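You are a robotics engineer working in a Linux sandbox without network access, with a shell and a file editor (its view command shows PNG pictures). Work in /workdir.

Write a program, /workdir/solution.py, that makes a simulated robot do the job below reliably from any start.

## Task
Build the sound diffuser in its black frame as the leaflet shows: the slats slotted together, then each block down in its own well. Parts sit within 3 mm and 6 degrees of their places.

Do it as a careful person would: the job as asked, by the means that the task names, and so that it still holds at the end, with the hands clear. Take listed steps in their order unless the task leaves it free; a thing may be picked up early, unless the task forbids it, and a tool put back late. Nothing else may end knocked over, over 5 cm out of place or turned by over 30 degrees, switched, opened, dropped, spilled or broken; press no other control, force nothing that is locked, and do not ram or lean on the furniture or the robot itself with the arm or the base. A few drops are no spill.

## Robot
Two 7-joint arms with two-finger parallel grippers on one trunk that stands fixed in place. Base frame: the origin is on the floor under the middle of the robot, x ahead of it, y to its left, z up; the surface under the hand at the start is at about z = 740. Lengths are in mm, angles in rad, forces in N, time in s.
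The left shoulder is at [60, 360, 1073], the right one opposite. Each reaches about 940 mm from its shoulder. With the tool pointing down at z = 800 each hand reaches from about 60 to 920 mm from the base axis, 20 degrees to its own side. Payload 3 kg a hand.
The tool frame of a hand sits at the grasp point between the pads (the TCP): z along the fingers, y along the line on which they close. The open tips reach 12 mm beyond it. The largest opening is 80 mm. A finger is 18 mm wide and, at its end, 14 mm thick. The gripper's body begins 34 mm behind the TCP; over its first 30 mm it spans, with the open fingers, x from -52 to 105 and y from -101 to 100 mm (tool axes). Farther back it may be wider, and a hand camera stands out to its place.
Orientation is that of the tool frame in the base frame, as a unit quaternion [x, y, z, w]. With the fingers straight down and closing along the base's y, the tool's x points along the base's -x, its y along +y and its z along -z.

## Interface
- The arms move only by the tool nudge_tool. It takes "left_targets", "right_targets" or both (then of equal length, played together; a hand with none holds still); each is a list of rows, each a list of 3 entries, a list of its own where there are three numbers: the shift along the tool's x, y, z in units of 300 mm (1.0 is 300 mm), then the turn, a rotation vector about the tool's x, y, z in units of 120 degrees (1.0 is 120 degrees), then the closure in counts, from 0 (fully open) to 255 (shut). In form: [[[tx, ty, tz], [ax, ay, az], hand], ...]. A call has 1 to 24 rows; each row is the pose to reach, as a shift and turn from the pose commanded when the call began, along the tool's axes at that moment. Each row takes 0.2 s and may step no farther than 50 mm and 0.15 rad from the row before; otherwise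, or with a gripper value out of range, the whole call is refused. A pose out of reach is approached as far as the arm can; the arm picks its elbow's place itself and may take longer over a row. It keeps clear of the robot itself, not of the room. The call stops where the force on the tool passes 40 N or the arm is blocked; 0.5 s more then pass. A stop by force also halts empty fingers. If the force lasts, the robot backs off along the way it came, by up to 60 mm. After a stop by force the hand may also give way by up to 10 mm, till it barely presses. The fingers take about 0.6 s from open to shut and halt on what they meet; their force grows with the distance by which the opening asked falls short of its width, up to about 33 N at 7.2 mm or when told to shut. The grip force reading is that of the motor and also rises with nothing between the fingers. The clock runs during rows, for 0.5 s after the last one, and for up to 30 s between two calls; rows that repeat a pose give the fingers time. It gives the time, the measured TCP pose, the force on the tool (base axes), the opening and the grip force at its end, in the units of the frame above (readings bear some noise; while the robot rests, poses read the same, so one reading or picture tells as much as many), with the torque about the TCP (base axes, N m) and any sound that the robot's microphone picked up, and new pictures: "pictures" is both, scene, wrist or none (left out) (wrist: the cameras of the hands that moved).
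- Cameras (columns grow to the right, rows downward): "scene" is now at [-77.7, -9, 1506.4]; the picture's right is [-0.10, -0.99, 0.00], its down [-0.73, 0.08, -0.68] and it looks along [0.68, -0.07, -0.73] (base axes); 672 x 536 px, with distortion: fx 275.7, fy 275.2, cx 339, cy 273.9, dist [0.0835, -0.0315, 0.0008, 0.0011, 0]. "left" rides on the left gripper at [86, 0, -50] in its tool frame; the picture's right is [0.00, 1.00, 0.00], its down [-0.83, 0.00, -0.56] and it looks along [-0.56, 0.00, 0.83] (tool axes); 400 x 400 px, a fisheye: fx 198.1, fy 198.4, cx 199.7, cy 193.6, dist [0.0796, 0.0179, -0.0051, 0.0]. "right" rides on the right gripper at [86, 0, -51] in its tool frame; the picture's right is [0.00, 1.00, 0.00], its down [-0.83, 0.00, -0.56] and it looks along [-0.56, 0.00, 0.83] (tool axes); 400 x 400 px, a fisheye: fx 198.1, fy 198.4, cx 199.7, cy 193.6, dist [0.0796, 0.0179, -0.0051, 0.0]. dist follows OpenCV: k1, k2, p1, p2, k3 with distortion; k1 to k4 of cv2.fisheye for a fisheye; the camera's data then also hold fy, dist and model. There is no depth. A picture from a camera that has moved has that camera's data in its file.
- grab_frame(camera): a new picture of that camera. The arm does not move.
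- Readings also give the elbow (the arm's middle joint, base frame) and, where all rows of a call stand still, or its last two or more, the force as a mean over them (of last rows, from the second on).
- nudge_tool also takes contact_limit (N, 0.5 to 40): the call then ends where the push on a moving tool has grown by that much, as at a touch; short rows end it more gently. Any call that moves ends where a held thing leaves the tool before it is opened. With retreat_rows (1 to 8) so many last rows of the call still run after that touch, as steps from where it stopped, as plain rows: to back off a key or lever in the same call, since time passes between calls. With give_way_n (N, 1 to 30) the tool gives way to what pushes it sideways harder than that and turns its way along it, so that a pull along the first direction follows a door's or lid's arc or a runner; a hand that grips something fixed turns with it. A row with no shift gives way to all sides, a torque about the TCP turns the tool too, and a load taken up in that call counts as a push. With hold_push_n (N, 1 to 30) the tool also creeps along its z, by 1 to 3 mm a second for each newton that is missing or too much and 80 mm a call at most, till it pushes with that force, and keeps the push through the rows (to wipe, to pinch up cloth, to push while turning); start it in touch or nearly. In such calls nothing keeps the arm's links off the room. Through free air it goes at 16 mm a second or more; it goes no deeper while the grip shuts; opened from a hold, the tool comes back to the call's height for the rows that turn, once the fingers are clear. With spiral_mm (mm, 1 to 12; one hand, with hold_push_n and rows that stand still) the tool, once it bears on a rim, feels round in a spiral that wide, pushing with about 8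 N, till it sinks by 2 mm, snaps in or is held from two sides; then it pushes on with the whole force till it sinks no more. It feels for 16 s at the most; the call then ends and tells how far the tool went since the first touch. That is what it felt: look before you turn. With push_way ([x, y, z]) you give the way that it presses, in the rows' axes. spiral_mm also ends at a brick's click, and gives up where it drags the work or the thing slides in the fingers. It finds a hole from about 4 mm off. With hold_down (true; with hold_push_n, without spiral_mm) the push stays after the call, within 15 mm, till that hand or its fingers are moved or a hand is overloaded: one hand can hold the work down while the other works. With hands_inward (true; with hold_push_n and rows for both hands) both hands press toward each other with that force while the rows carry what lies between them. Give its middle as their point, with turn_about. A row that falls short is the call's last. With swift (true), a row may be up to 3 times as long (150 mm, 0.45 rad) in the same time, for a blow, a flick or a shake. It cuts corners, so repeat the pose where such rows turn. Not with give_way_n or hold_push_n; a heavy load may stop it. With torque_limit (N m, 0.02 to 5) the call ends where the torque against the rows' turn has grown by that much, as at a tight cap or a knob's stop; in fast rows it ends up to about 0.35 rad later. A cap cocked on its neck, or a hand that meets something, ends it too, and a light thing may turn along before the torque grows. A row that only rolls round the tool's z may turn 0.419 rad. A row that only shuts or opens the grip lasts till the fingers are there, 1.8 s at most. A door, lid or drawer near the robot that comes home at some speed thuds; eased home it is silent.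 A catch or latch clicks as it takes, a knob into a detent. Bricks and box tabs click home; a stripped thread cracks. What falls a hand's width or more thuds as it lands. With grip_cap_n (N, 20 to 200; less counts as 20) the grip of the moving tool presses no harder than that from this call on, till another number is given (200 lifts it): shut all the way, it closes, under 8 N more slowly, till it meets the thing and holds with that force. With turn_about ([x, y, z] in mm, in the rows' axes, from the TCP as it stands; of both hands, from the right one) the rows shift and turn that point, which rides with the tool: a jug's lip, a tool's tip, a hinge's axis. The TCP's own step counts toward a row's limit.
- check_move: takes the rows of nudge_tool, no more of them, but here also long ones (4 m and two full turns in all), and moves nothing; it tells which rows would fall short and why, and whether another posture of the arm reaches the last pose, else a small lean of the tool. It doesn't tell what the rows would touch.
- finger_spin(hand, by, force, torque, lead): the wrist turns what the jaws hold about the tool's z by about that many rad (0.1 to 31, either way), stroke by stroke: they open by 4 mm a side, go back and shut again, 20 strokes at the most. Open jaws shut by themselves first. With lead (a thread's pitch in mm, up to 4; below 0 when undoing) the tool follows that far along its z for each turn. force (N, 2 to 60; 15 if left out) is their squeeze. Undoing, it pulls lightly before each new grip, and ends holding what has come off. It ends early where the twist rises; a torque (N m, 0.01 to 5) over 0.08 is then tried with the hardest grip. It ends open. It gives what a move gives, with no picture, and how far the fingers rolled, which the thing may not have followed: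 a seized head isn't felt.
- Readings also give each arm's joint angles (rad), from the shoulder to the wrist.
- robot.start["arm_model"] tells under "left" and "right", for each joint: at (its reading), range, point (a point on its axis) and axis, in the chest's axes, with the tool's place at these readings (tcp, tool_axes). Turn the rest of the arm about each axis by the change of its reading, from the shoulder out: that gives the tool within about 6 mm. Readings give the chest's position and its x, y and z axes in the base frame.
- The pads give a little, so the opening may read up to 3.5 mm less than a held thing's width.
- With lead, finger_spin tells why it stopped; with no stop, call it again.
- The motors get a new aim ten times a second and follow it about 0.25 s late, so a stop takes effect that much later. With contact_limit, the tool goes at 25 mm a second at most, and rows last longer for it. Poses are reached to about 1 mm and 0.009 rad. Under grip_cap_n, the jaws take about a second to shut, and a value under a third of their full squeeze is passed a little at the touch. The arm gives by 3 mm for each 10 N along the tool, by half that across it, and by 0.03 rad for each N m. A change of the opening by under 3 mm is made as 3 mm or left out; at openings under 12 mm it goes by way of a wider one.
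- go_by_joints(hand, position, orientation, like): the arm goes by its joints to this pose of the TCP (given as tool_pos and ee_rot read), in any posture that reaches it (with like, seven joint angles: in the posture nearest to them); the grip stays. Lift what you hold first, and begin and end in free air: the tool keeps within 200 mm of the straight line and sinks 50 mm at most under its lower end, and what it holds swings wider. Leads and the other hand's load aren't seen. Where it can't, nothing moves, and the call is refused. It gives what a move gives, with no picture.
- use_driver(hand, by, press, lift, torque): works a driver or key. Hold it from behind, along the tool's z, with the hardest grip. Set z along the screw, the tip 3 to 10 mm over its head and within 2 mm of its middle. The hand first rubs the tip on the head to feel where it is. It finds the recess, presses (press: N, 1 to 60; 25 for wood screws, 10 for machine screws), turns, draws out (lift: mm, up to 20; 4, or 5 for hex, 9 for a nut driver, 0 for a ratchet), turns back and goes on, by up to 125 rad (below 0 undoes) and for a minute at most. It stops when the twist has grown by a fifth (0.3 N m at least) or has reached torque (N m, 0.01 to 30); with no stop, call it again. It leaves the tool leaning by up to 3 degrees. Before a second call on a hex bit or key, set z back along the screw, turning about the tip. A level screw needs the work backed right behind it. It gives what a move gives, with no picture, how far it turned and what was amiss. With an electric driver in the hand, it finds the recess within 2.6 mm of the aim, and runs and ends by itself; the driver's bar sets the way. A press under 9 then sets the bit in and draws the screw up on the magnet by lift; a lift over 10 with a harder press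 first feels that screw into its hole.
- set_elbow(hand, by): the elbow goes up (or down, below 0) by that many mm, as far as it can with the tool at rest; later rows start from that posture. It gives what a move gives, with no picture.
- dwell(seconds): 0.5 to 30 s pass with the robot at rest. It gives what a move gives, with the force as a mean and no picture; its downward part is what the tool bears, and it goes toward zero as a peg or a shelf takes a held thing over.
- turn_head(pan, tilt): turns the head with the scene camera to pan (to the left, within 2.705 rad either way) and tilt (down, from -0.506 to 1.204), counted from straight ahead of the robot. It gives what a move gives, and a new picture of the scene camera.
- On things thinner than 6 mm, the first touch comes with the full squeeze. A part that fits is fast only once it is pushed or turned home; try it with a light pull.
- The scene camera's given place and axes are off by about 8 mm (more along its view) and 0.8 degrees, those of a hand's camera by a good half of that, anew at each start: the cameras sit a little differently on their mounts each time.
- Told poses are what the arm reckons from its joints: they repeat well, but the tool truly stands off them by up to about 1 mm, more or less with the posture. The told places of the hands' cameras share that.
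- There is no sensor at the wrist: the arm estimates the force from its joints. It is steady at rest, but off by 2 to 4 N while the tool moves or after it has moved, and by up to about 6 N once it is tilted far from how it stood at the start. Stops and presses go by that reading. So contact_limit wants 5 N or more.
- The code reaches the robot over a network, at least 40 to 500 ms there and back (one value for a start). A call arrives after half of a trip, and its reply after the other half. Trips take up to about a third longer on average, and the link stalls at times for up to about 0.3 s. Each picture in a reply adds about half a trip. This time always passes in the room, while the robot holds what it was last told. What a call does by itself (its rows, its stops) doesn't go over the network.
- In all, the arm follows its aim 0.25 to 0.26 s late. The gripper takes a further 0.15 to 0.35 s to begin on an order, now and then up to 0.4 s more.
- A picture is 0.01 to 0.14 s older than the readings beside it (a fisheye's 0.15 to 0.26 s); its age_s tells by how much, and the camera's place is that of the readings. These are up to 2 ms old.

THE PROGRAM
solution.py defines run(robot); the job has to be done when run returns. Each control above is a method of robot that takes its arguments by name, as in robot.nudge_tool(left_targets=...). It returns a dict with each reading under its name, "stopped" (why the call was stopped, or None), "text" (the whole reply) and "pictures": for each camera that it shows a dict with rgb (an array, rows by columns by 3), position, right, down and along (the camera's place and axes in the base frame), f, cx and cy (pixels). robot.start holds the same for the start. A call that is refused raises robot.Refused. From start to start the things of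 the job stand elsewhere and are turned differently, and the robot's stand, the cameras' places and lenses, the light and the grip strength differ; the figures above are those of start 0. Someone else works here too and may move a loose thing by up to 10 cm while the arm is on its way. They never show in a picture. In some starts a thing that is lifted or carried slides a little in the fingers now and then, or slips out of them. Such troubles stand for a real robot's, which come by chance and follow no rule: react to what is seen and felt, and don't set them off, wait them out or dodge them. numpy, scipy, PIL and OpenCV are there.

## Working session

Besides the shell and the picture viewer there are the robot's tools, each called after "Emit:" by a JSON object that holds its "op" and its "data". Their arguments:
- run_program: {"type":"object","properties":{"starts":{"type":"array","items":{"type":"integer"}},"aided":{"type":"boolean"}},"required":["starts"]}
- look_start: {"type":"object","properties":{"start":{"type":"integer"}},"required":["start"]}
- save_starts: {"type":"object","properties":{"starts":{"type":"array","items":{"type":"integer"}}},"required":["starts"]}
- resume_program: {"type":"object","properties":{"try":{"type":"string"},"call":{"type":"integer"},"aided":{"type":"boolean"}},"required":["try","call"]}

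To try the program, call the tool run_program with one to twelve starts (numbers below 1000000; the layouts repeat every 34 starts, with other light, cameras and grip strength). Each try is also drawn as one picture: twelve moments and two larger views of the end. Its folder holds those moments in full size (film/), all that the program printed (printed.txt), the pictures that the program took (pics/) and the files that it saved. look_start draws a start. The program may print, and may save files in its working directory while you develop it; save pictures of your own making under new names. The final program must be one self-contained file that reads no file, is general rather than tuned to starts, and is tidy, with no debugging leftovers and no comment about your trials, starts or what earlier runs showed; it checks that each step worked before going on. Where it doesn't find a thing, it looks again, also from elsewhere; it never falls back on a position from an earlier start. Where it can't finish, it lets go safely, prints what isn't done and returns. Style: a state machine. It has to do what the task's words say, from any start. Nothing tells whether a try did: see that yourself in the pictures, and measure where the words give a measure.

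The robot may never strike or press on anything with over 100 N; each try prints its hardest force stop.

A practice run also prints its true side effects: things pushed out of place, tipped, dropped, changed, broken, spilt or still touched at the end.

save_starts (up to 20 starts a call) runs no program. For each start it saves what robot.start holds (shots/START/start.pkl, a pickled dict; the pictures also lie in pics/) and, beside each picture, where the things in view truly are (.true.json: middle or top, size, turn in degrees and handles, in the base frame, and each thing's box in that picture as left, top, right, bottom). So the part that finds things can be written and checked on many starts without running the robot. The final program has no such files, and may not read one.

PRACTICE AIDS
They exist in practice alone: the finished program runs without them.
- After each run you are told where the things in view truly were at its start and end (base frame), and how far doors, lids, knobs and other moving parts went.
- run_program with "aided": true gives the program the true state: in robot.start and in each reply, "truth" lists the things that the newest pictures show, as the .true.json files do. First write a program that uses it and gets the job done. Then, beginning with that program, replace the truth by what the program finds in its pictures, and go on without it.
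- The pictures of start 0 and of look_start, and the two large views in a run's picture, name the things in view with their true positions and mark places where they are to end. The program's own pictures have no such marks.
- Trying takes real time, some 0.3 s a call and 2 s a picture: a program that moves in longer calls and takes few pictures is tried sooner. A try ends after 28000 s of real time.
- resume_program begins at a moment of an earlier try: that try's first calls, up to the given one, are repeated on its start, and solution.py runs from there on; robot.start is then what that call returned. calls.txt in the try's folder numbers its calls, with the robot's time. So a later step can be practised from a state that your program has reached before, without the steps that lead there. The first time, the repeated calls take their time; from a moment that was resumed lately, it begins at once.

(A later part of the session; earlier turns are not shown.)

View /workdir/tmp/sheet0.png

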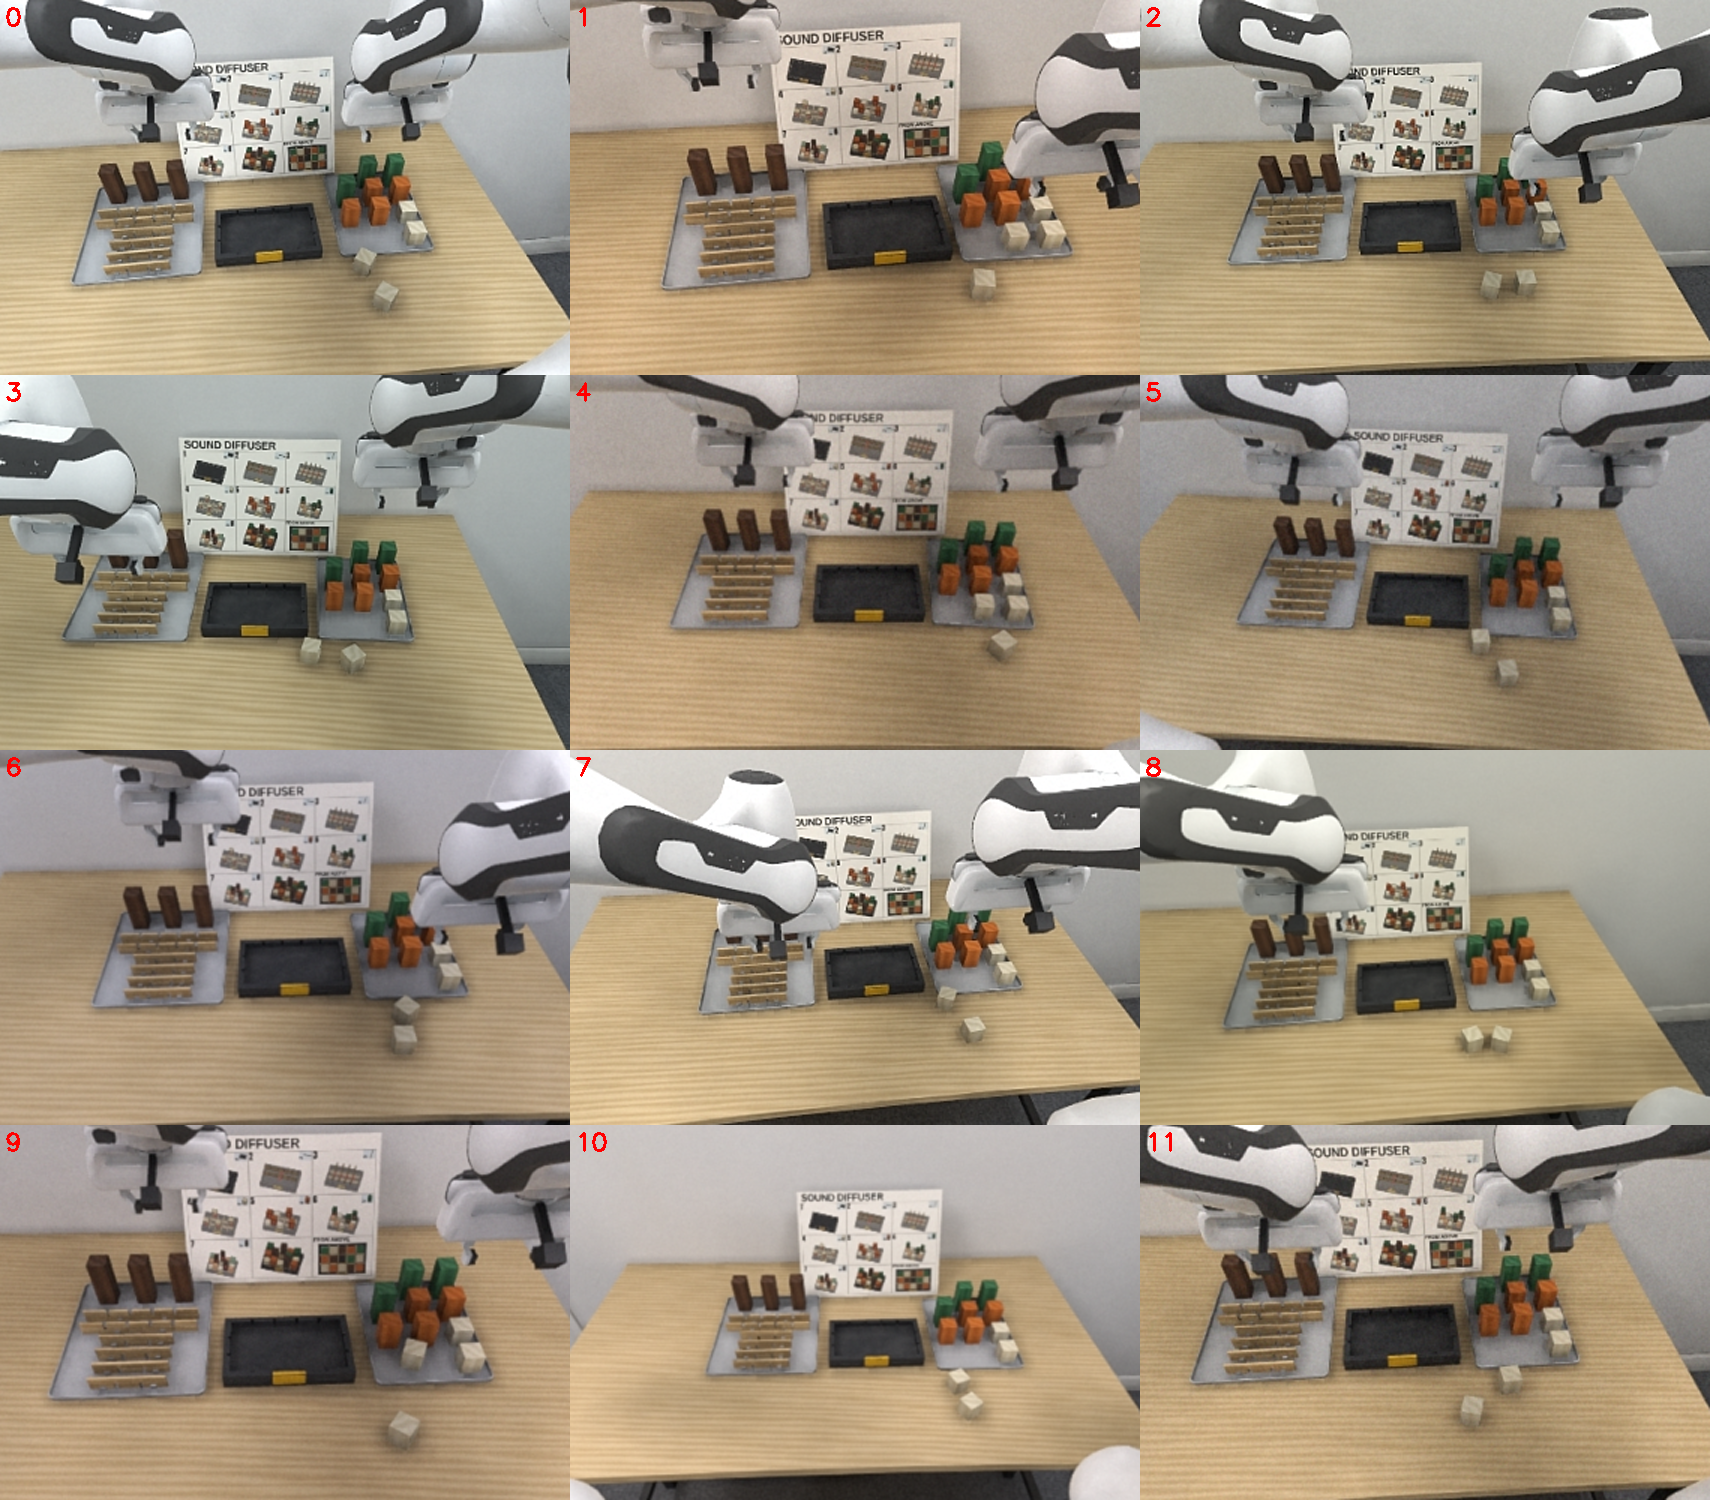

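View /workdir/tmp/sheet1.png

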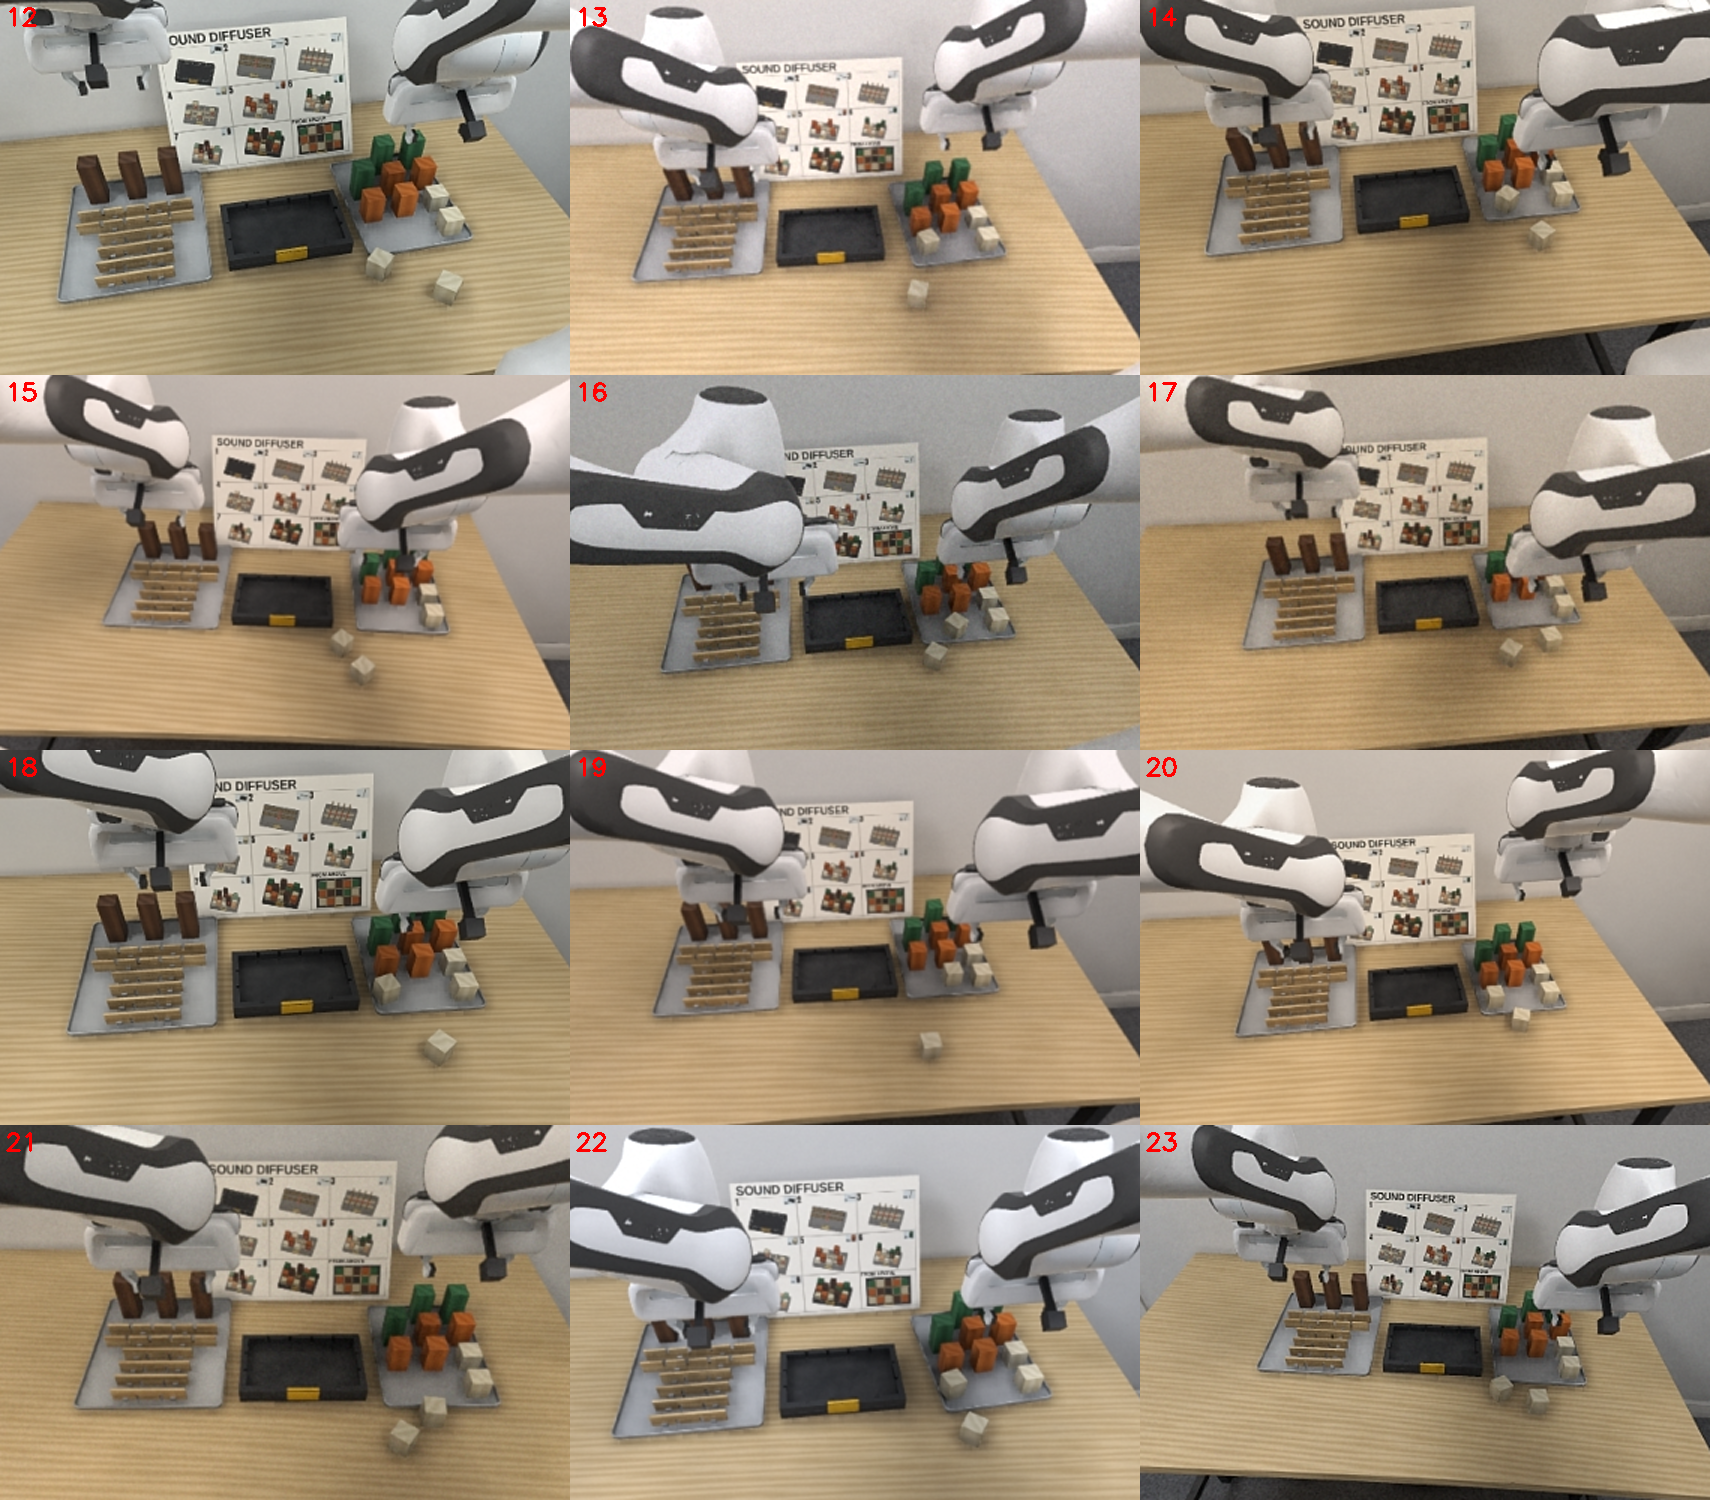

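View /workdir/tmp/sheet2.png

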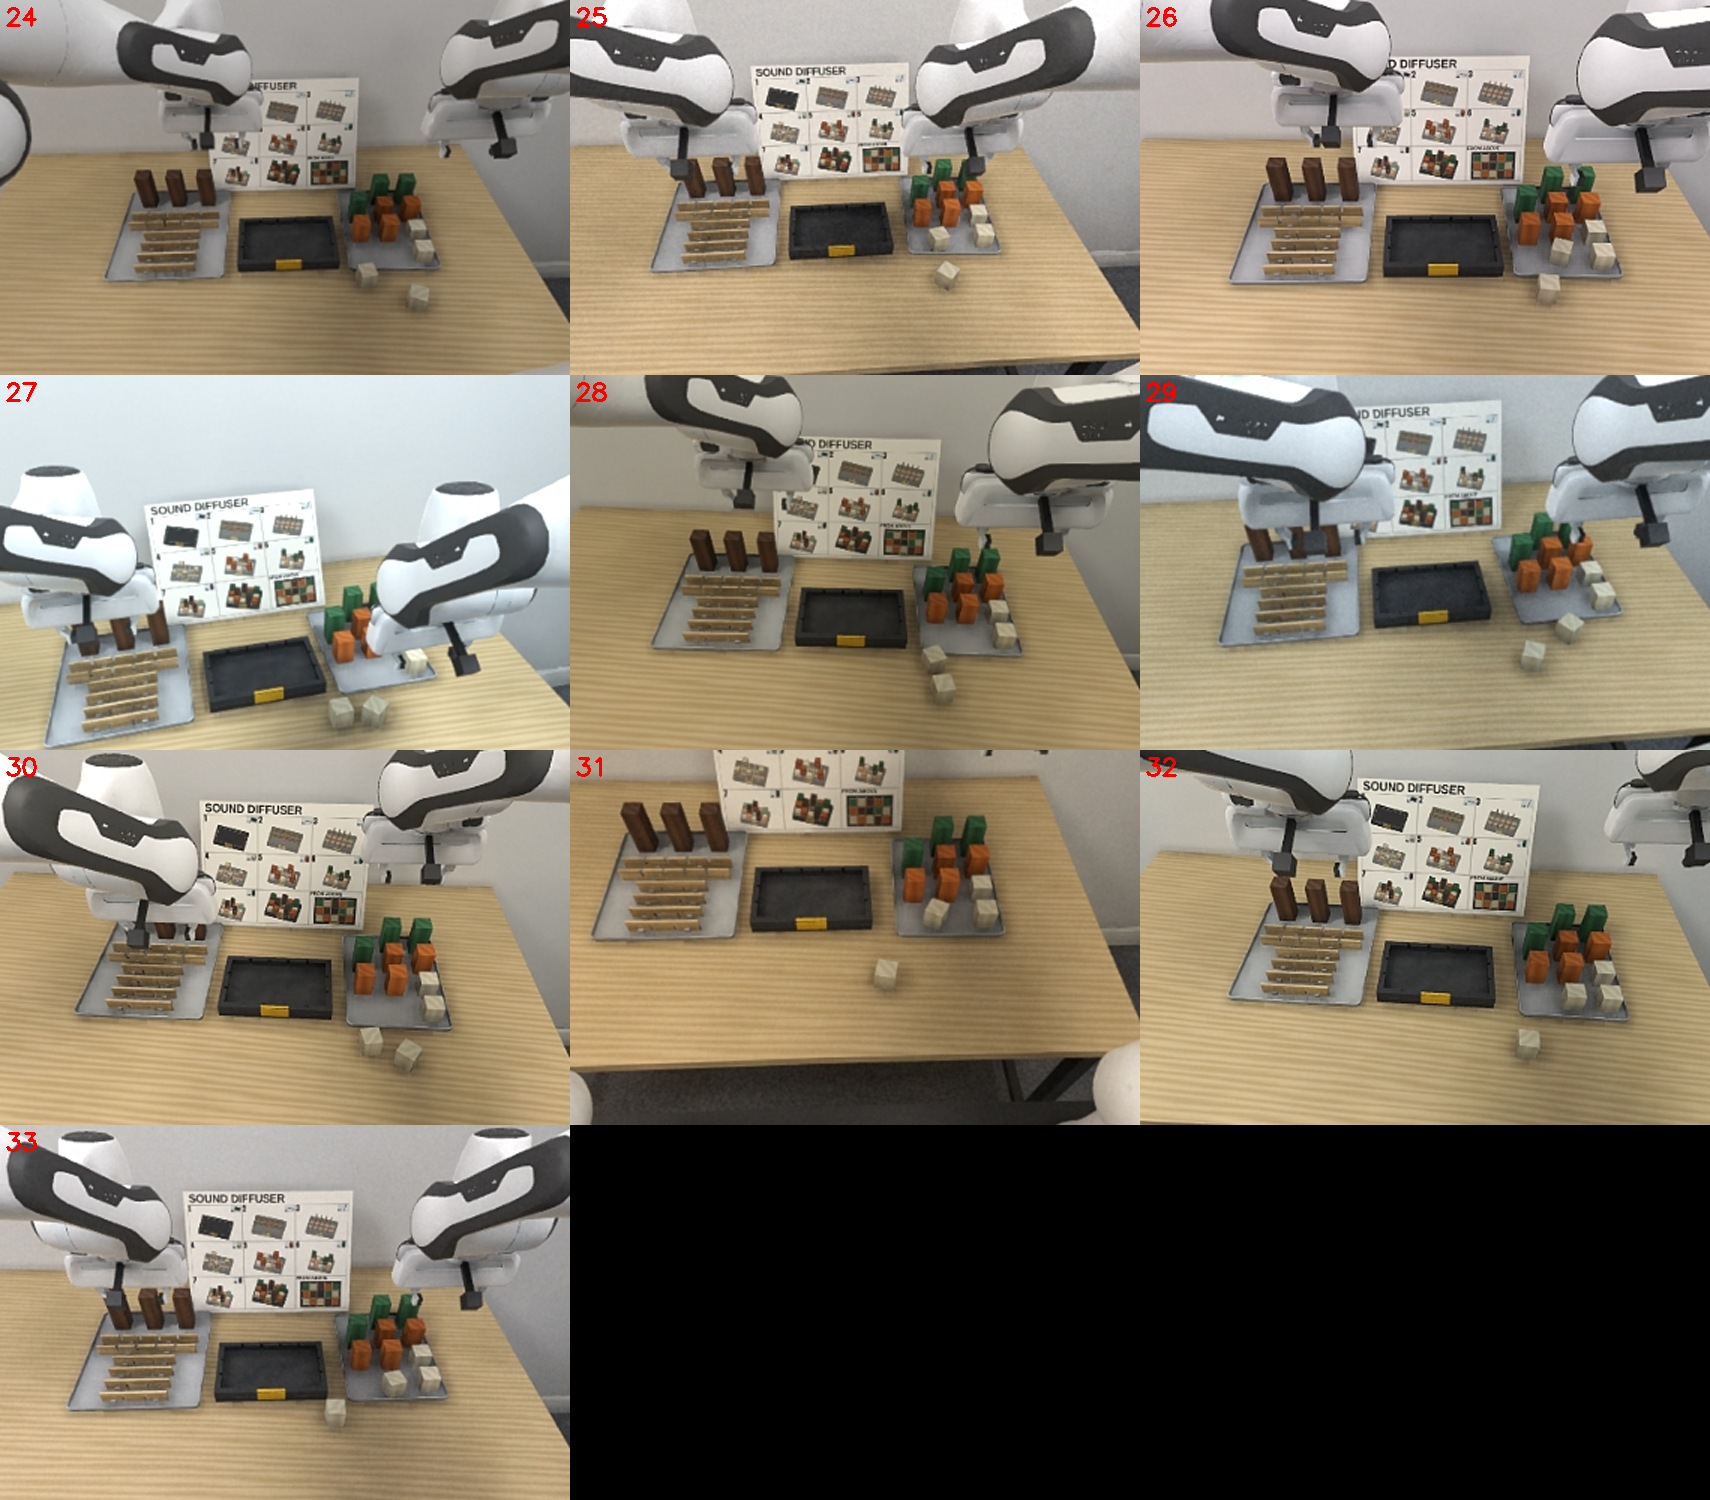

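```bash
cd /workdir; cat > tmp/cam.py <<'E'
import numpy as np, cv2, json
def load(path):
    p=json.load(open(path[:-4]+'.json')); p['rgb']=cv2.imread(path)[:,:,::-1].copy(); return p
def KR(p):
    K=np.array([[p['f'],0,p['cx']],[0,p.get('fy',p['f']),p['cy']],[0,0,1.]])
    R=np.array([p['right'],p['down'],p['along']],float)
    return K,R
def rays(p,uv):
    K,R=KR(p); uv=np.asarray(uv,float).reshape(-1,1,2); D=np.array(p['dist'],float)
    n=cv2.fisheye.undistortPoints(uv,K,D) if p['model']=='fisheye' else cv2.undistortPoints(uv,K,D)
    n=n.reshape(-1,2); d=np.c_[n,np.ones(len(n))]@R
    return d/np.linalg.norm(d,axis=1,keepdims=True)
def onz(p,uv,z):
    d=rays(p,uv); o=np.array(p['position']); return o+d*((z-o[2])/d[:,2])[:,None]
def proj(p,P):
    K,R=KR(p); P=np.asarray(P,float); sh=P.shape[:-1]; c=(P.reshape(-1,3)-np.array(p['position']))@R.T; D=np.array(p['dist'],float)
    if p['model']=='fisheye':
        r=np.hypot(c[:,0],c[:,1])+1e-12; t=np.arctan2(r,c[:,2]); t2=t*t
        s=t*(1+t2*(D[0]+t2*(D[1]+t2*(D[2]+t2*D[3]))))/r; x,y=c[:,0]*s,c[:,1]*s
    else:
        a,b=c[:,0]/c[:,2],c[:,1]/c[:,2]; r2=a*a+b*b; s=1+r2*(D[0]+r2*(D[1]+r2*D[4]))
        x=a*s+2*D[2]*a*b+D[3]*(r2+2*a*a); y=b*s+D[2]*(r2+2*b*b)+2*D[3]*a*b
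    return np.stack([K[0,0]*x+K[0,2],K[1,1]*y+K[1,2]],-1).reshape(sh+(2,))
def ortho(p,x0,x1,y0,y1,z,res=1.0):
    xs=np.arange(x1,x0,-res); ys=np.arange(y1,y0,-res)
    X,Y=np.meshgrid(xs,ys,indexing='ij'); uv=proj(p,np.stack([X,Y,np.full_like(X,z)],-1)).astype(np.float32)
    return cv2.remap(p['rgb'],uv[...,0],uv[...,1],cv2.INTER_CUBIC)
E
python3 - <<'E'
import sys; sys.path.insert(0,'tmp')
from cam import *
p=load('shots/0/pics/000_scene.png')
print(onz(p,[[272,241],[373,236],[294,297],[365,293],[328,291]],740))
o=ortho(p,300,1000,-500,500,740,0.7); cv2.imwrite('tmp/o.png',o[:,:,::-1])
E
cat > tmp/lib0.py <<'E'
import numpy as np, cv2, pickle
from scipy.spatial.transform import Rotation as Rot

def down(yaw=0.0, pitch=0.0):
    return Rot.from_euler('z', yaw) * Rot.from_euler('y', pitch) * Rot.from_quat([0, 1, 0, 0])

class Arm:
    def __init__(s, robot, name):
        s.r, s.n = robot, name
        s.last = robot.start
        s.p = np.array(robot.start[name + '_tool_pos'], float)
        s.R = Rot.from_quat(robot.start[name + '_ee_rot'])
        s.g = 0
    def rows(s, p, R, g, step=45., turn=0.14):
        d = s.R.inv().apply(np.asarray(p, float) - s.p)
        w = (s.R.inv() * R).as_rotvec()
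        n = int(max(1, np.ceil(np.linalg.norm(d) / step), np.ceil(np.linalg.norm(w) / turn)))
        return n, d, w
    def go(s, p=None, R=None, g=None, step=45., hold=0, show=True, **kw):
        p = s.p if p is None else np.asarray(p, float)
        R = s.R if R is None else R
        g = s.g if g is None else g
        while True:
            n, d, w = s.rows(p, R, g, step)
            m = min(n, 24 - hold)
            rows = [[list(d * (i + 1) / n / 300), list(w * (i + 1) / n / np.radians(120)), int(g)] for i in range(m)]
            if m == n: rows += [rows[-1]] * hold
            k = dict(kw)
            if m < n: k.pop('pictures', None)
            o = s.r.nudge_tool(**{s.n + '_targets': rows}, **k)
            s.last = o; s.g = g
            s.p = s.p + s.R.apply(d * m / n); s.R = s.R * Rot.from_rotvec(w * m / n)
            mp = np.array(o[s.n + '_tool_pos']); mR = Rot.from_quat(o[s.n + '_ee_rot'])
            if show: print(s.n, 't', o['time_s'], 'cmd', s.p.round(1), 'err', (mp - s.p).round(1), 'rot', np.degrees((mR * s.R.inv()).as_rotvec()).round(2), 'F', o[s.n + '_contact_force'], 'T', o[s.n + '_torque'], 'w', o[s.n + '_gripper_width'], o[s.n + '_gripper_force'], o['stopped'])
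            if o['stopped']:
                s.p, s.R = mp, mR
                return o
            if m == n: return o
E
cat > tmp/e1.py <<'E'
def run(robot):
    L, Rr = Arm(robot, 'left'), Arm(robot, 'right')
    print([ (t['name'],t['centre']) for t in robot.start.get('truth',[])])
    Rr.go([500, -450, 1050])
    o=L.go([600, 0, 1000], down(), pictures='both')
    print(o['text'])
    L.go([640, 0, 900], down(), pictures='wrist')
    L.go([650, 0, 830], down(), pictures='wrist')
    L.go([680, 0, 900], down(0, 0.55), pictures='wrist')
    L.go([640, 0, 900], down(np.pi/2), pictures='wrist')
    L.go([680, 0, 950], down(0, -0.5), pictures='wrist')
    L.go([760, 0, 950], down(0, -0.7), pictures='wrist')
    L.go([760, -90, 900], down(0, -0.7), pictures='wrist')
    L.go([760, -90, 850], down(0, -0.7), pictures='wrist')
    L.go([760, 0, 850], down(0, -0.7), pictures='wrist')
    L.go([760, 80, 950], down(0, -0.7), pictures='wrist')
    L.go([600, 100, 950], down(), pictures='wrist')
    L.go([600, 255, 950], down(), pictures='wrist')
    L.go([560, 255, 830], down(), pictures='wrist')
    L.go([660, 255, 830], down(), pictures='wrist')
    L.go([620, 255, 900], down(np.pi/2), pictures='wrist')
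E
cat tmp/lib0.py tmp/e1.py > solution.py
```

```text
[[ 849.92427072  180.66229509  740.        ]
 [ 838.92187359 -252.40505697  740.        ]
 [ 536.56263988   86.14137536  740.        ]
 [ 528.51260915 -164.9897655   740.        ]
 [ 551.21692636  -34.64101377  740.        ]]
```

View /workdir/tmp/o.png

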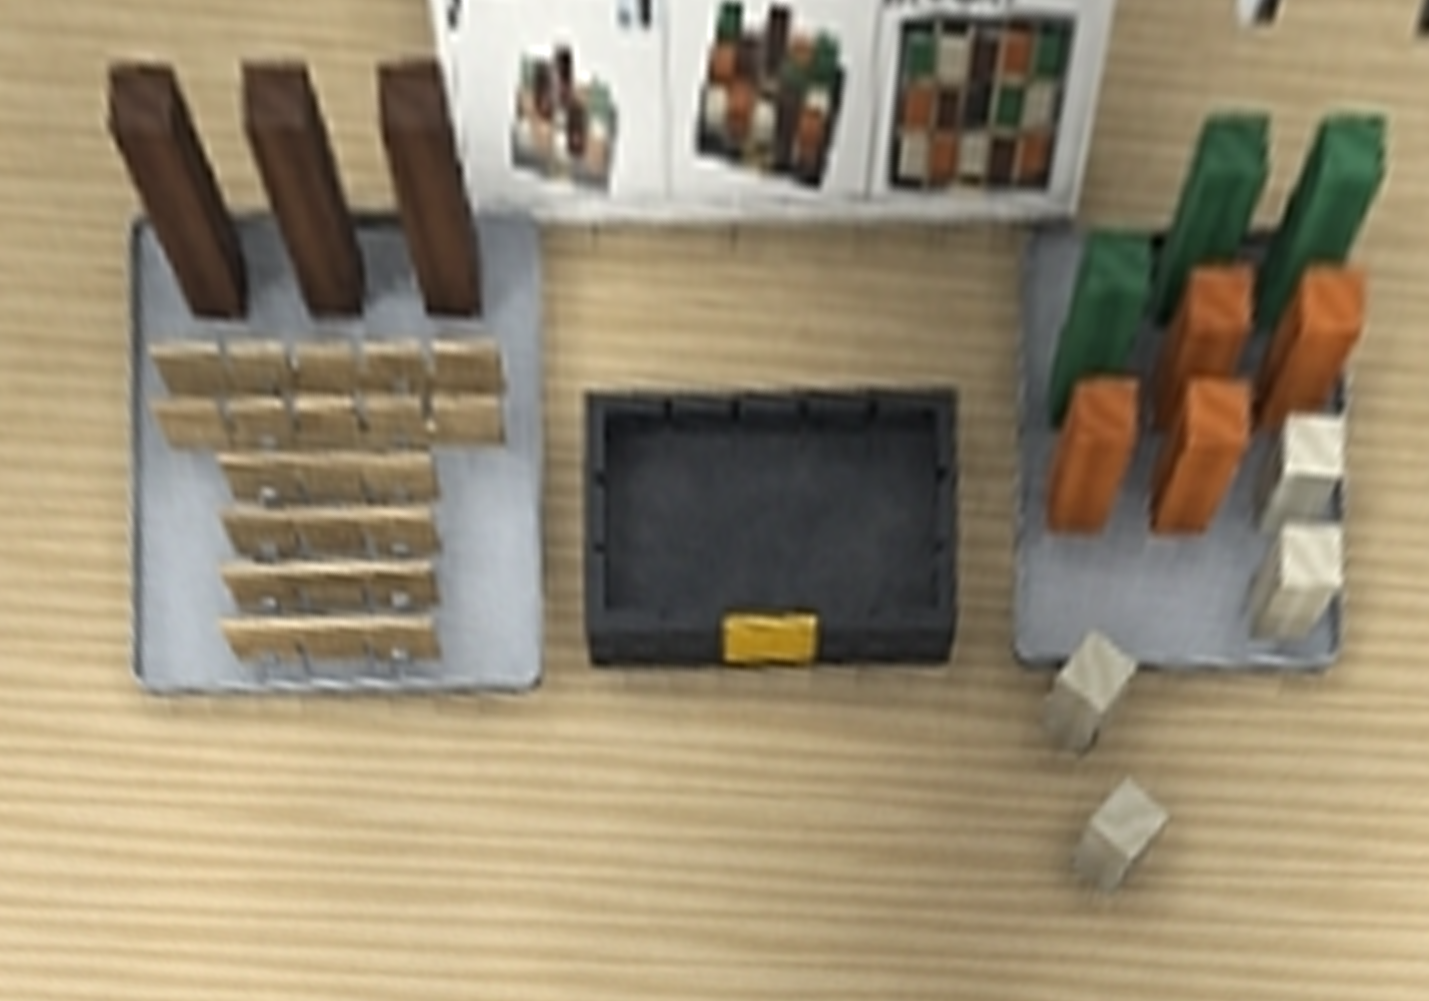

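Emit:
{"op": "run_program", "data": {"starts": [0], "aided": true}}

```text
start 0: the program ran to its end; ended at 33 s after 17 calls; force stops 0; side effects: none; picture: runs/004_start0/film.png
truly, at the start (base frame, mm): long slat middle [684.0, 255.0, 758.0], turned -90.0 degrees; long slat middle [720.0, 255.0, 758.0], turned -90.0 degrees; short slat middle [540.0, 255.0, 758.0], turned -90.0 degrees; short slat middle [576.0, 255.0, 758.0], turned -90.0 degrees; short slat middle [612.0, 255.0, 758.0], turned -90.0 degrees; short slat middle [648.0, 255.0, 758.0], turned -90.0 degrees; white wooden block middle [565.0, -387.0, 766.0], turned -91.0 degrees; white wooden block middle [400.0, -272.0, 762.0], turned -42.0 degrees; white wooden block middle [495.0, -251.0, 762.0], turned 53.0 degrees; white wooden block middle [635.0, -389.0, 766.0], turned -91.0 degrees; orange wooden block middle [636.0, -319.0, 776.0], turned -91.0 degrees; orange wooden block middle [637.0, -249.0, 776.0], turned -91.0 degrees; orange wooden block middle [705.0, -390.0, 776.0], turned -91.0 degrees; orange wooden block middle [706.0, -320.0, 776.0], turned -91.0 degrees; green wooden block middle [707.0, -250.0, 786.0], turned -91.0 degrees; green wooden block middle [775.0, -392.0, 786.0], turned -91.0 degrees
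truly, at the end (base frame, mm): long slat middle [684.0, 255.0, 758.0], turned -90.0 degrees; long slat middle [720.0, 255.0, 758.0], turned -90.0 degrees; short slat middle [540.0, 255.0, 758.0], turned -90.0 degrees; short slat middle [576.0, 255.0, 758.0], turned -90.0 degrees; short slat middle [612.0, 255.0, 758.0], turned -90.0 degrees; short slat middle [648.0, 255.0, 758.0], turned -90.0 degrees; white wooden block middle [565.0, -387.0, 766.0], turned -91.0 degrees; white wooden block middle [400.0, -272.0, 762.0], turned -42.0 degrees; white wooden block middle [495.0, -251.0, 762.0], turned 53.0 degrees; white wooden block middle [635.0, -389.0, 766.0], turned -91.0 degrees; orange wooden block middle [636.0, -319.0, 776.0], turned -91.0 degrees; orange wooden block middle [637.0, -249.0, 776.0], turned -91.0 degrees; orange wooden block middle [705.0, -390.0, 776.0], turned -91.0 degrees; orange wooden block middle [706.0, -320.0, 776.0], turned -91.0 degrees; green wooden block middle [707.0, -250.0, 786.0], turned -91.0 degrees; green wooden block middle [775.0, -392.0, 786.0], turned -91.0 degrees
_ee_rot: [0.002, 1.0, 0.0, 0.0]
right_contact_force: [-1.4, 1.1, -0.1]
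right_torque: [0.11, -0.01, -0.03]
right_gripper_width: 80.0
right_gripper_force: 0.1
right_joint angles: [-0.066, -0.272, -0.131, 2.424, -0.04, 0.99, -0.168]
right_elbow: [52.9, -369.8, 1399.0]
left joints allow a turn about the tool's z of: [4.712, -1.571]
chest position: [-0.1, 0.4, 1073.0]
chest axes: [[1.0, -0.0001, 0.0], [0.0001, 1.0, -0.0002], [0.0, 0.0002, 1.0]]
head pan, tilt: [-0.103, 0.822]
left t 4.9 cmd [640.   0. 900.] err [0.2 0.1 0.9] rot [0.   0.11 0.11] F [-0.5, 0.8, 1.3] T [-0.04, -0.1, -0.07] w 80.0 0.0 None
left t 6.2 cmd [650.   0. 830.] err [-0.2 -0.2  0.7] rot [0. 0. 0.] F [-0.5, 0.3, -0.7] T [-0.01, 0.07, -0.15] w 80.0 0.1 None
left t 8.1 cmd [680.   0. 900.] err [-3.2  0.3 -8.9] rot [ 0.14 -3.97  0.08] F [0.6, 0.3, 0.2] T [0.01, -0.07, -0.04] w 80.0 0.1 None
left t 11.4 cmd [640.   0. 900.] err [ -3.6   0.8 -11. ] rot [-0.08 -3.97  0.41] F [0.1, 1.1, -0.4] T [-0.03, -0.06, -0.08] w 80.0 0.1 None
left t 14.7 cmd [680.   0. 950.] err [-7.6 -0.7 -8.5] rot [ 0.03 -3.87 -0.11] F [0.6, 1.5, 0.9] T [-0.07, 0.18, -0.15] w 80.0 0.2 None
left t 16.0 cmd [760.  -0. 950.] err [-7.4  0.4 -3.7] rot [-0.04 -3.47  0.11] F [1.1, 2.3, 0.8] T [-0.11, 0.13, -0.07] w 80.0 0.2 None
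left t 17.5 cmd [760. -90. 900.] err [-4.2  0.2 -3.3] rot [ 0.03 -3.94  0.25] F [-1.2, 2.0, 0.6] T [-0.03, 0.14, -0.03] w 80.0 0.0 None
left t 18.8 cmd [760. -90. 850.] err [-0.9  0.8 -3.5] rot [-0.08 -3.94  0.22] F [0.1, 2.4, 1.1] T [-0.04, 0.2, -0.13] w 80.0 0.1 None
left t 20.9 cmd [760.   0. 850.] err [-0.4 -0.7 -3.1] rot [-0.04 -3.94  0.11] F [1.1, 0.9, 0.2] T [0.03, 0.1, -0.12] w 80.0 0.0 None
left t 22.5 cmd [760.  80. 950.] err [-7.5  0.1 -3.7] rot [-0.04 -3.94  0.11] F [0.3, 1.3, 1.1] T [-0.02, 0.01, -0.09] w 80.0 0.1 None
left t 24.4 cmd [600. 100. 950.] err [ -7.7  -0.8 -14.6] rot [ 0.11 -4.36 -0.23] F [1.3, -0.1, 0.8] T [0.1, 0.18, 0.09] w 80.0 0.1 None
left t 26.1 cmd [600. 255. 950.] err [ -7.7  -0.3 -14.7] rot [-0.11 -4.24 -0.23] F [-0.8, 0.6, 0.3] T [-0.02, -0.13, 0.1] w 80.0 0.1 None
left t 28.4 cmd [560. 255. 830.] err [  1.3   0.4 -16.8] rot [ 0.11 -3.78  0.  ] F [0.1, -0.6, -0.3] T [0.09, -0.01, 0.09] w 80.0 0.1 None
left t 29.9 cmd [660. 255. 830.] err [ 0.4  0.9 -9.7] rot [ 0.11 -3.67  0.  ] F [-0.8, 1.7, 0.5] T [-0.16, -0.04, 0.02] w 80.0 0.1 None
left t 33.1 cmd [620. 255. 900.] err [ -4.   -0.1 -13.8] rot [-0.16 -4.05  0.24] F [1.8, 0.7, 0.7] T [0.09, 0.17, -0.03] w 80.0 0.0 None
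```

```bash
cd /workdir; ls runs/004_start0 runs/004_start0/pics | head -60; cat runs/004_start0/calls.txt | cut -c1-200 | head -8; head -c 2500 runs/004_start0/printed.txt | tail -c 1900
cat > tmp/tile.py <<'E'
import sys,cv2,numpy as np
out,cols,sc=sys.argv[1],int(sys.argv[2]),float(sys.argv[3])
ims=[]
for f in sys.argv[4:]:
    im=cv2.imread(f); im=cv2.resize(im,None,fx=sc,fy=sc,interpolation=cv2.INTER_CUBIC)
    if 'left' in f or 'right' in f: im=im[::-1,::-1].copy()
    cv2.putText(im,f.split('/')[-1][:-4],(5,20),0,0.6,(0,0,255),2); ims.append(im)
h=max(i.shape[0] for i in ims); w=max(i.shape[1] for i in ims)
ims=[cv2.copyMakeBorder(i,0,h-i.shape[0],0,w-i.shape[1],0) for i in ims]
while len(ims)%cols: ims.append(np.zeros_like(ims[0]))
cv2.imwrite(out,np.vstack([np.hstack(ims[i:i+cols]) for i in range(0,len(ims),cols)]))
E
python3 tmp/tile.py tmp/t.png 4 1 runs/004_start0/pics/*left.png
```

```text
runs/004_start0:
calls.txt
film
film.png
pics
printed.txt
solution.py

runs/004_start0/pics:
000_left.json
000_left.png
000_right.json
000_right.png
000_scene.json
000_scene.png
002_left.json
002_left.png
002_scene.json
002_scene.png
003_left.json
003_left.png
004_left.json
004_left.png
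005_left.json
005_left.png
006_left.json
006_left.png
008_left.json
008_left.png
009_left.json
009_left.png
010_left.json
010_left.png
012_left.json
012_left.png
013_left.json
013_left.png
014_left.json
014_left.png
015_left.json
015_left.png
017_left.json
017_left.png
018_left.json
018_left.png
019_left.json
019_left.png
021_left.json
021_left.png
1 1.7 s nudge_tool
2 3.2 s nudge_tool
3 4.9 s nudge_tool
4 6.2 s nudge_tool
5 8.1 s nudge_tool
6 11.4 s nudge_tool
7 14.7 s nudge_tool
8 16.0 s nudge_tool
.0, -320.0, 776.0]), ('green wooden block', [707.0, -250.0, 786.0]), ('green wooden block', [775.0, -392.0, 786.0])]
right t 1.7 cmd [ 500. -450. 1050.] err [ 0.1 -0.1 -0.1] rot [ 0.23 -0.12  0.11] F [-0.7, 1.0, -0.9] T [0.01, 0.13, -0.07] w 80.0 0.0 None
left t 3.2 cmd [ 600.    0. 1000.] err [-0.4 -0.1 -0.4] rot [0.11 0.   0.11] F [0.5, 0.3, -0.1] T [0.08, 0.12, 0.0] w 80.0 0.1 None
time_s: 3.2
left_tool_pos: [599.6, -0.1, 999.6]
left_ee_rot: [-0.001, 1.0, 0.001, 0.0]
left_contact_force: [0.5, 0.3, -0.1]
left_torque: [0.08, 0.12, 0.0]
left_gripper_width: 80.0
left_gripper_force: 0.1
left_joint angles: [0.447, 0.374, 0.161, 1.754, -0.07, 1.023, 0.635]
left_elbow: [227.1, 265.9, 1338.1]
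right_tool_pos: [499.8, -450.1, 1050.1]
right_ee_rot: [0.002, 1.0, 0.0, 0.0]
right_contact_force: [-1.4, 1.1, -0.1]
right_torque: [0.11, -0.01, -0.03]
right_gripper_width: 80.0
right_gripper_force: 0.1
right_joint angles: [-0.066, -0.272, -0.131, 2.424, -0.04, 0.99, -0.168]
right_elbow: [52.9, -369.8, 1399.0]
left joints allow a turn about the tool's z of: [4.712, -1.571]
chest position: [-0.1, 0.4, 1073.0]
chest axes: [[1.0, -0.0001, 0.0], [0.0001, 1.0, -0.0002], [0.0, 0.0002, 1.0]]
head pan, tilt: [-0.103, 0.822]
left t 4.9 cmd [640.   0. 900.] err [0.2 0.1 0.9] rot [0.   0.11 0.11] F [-0.5, 0.8, 1.3] T [-0.04, -0.1, -0.07] w 80.0 0.0 None
left t 6.2 cmd [650.   0. 830.] err [-0.2 -0.2  0.7] rot [0. 0. 0.] F [-0.5, 0.3, -0.7] T [-0.01, 0.07, -0.15] w 80.0 0.1 None
left t 8.1 cmd [680.   0. 900.] err [-3.2  0.3 -8.9] rot [ 0.14 -3.97  0.08] F [0.6, 0.3, 0.2] T [0.01, -0.07, -0.04] w 80.0 0.1 None
left t 11.4 cmd [640.   0. 900.] err [ -3.6   0.8 -11. ] rot [-0.08 -3.97  0.41] F [0.1, 1.1, -0.4] T [-0.03, -0.06, -0.08] w 80.0 0.1 None
left t 14.7 cmd [680.   0. 950.] err [-7.6 -0.7 -8.5] rot [ 0.03 -3.87 -0.11] F [0.6, 1.5, 0.9] T [-0.07, 0.18, -0.15] w 80.0 0.2 None
left t 16.0 cmd [7
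```

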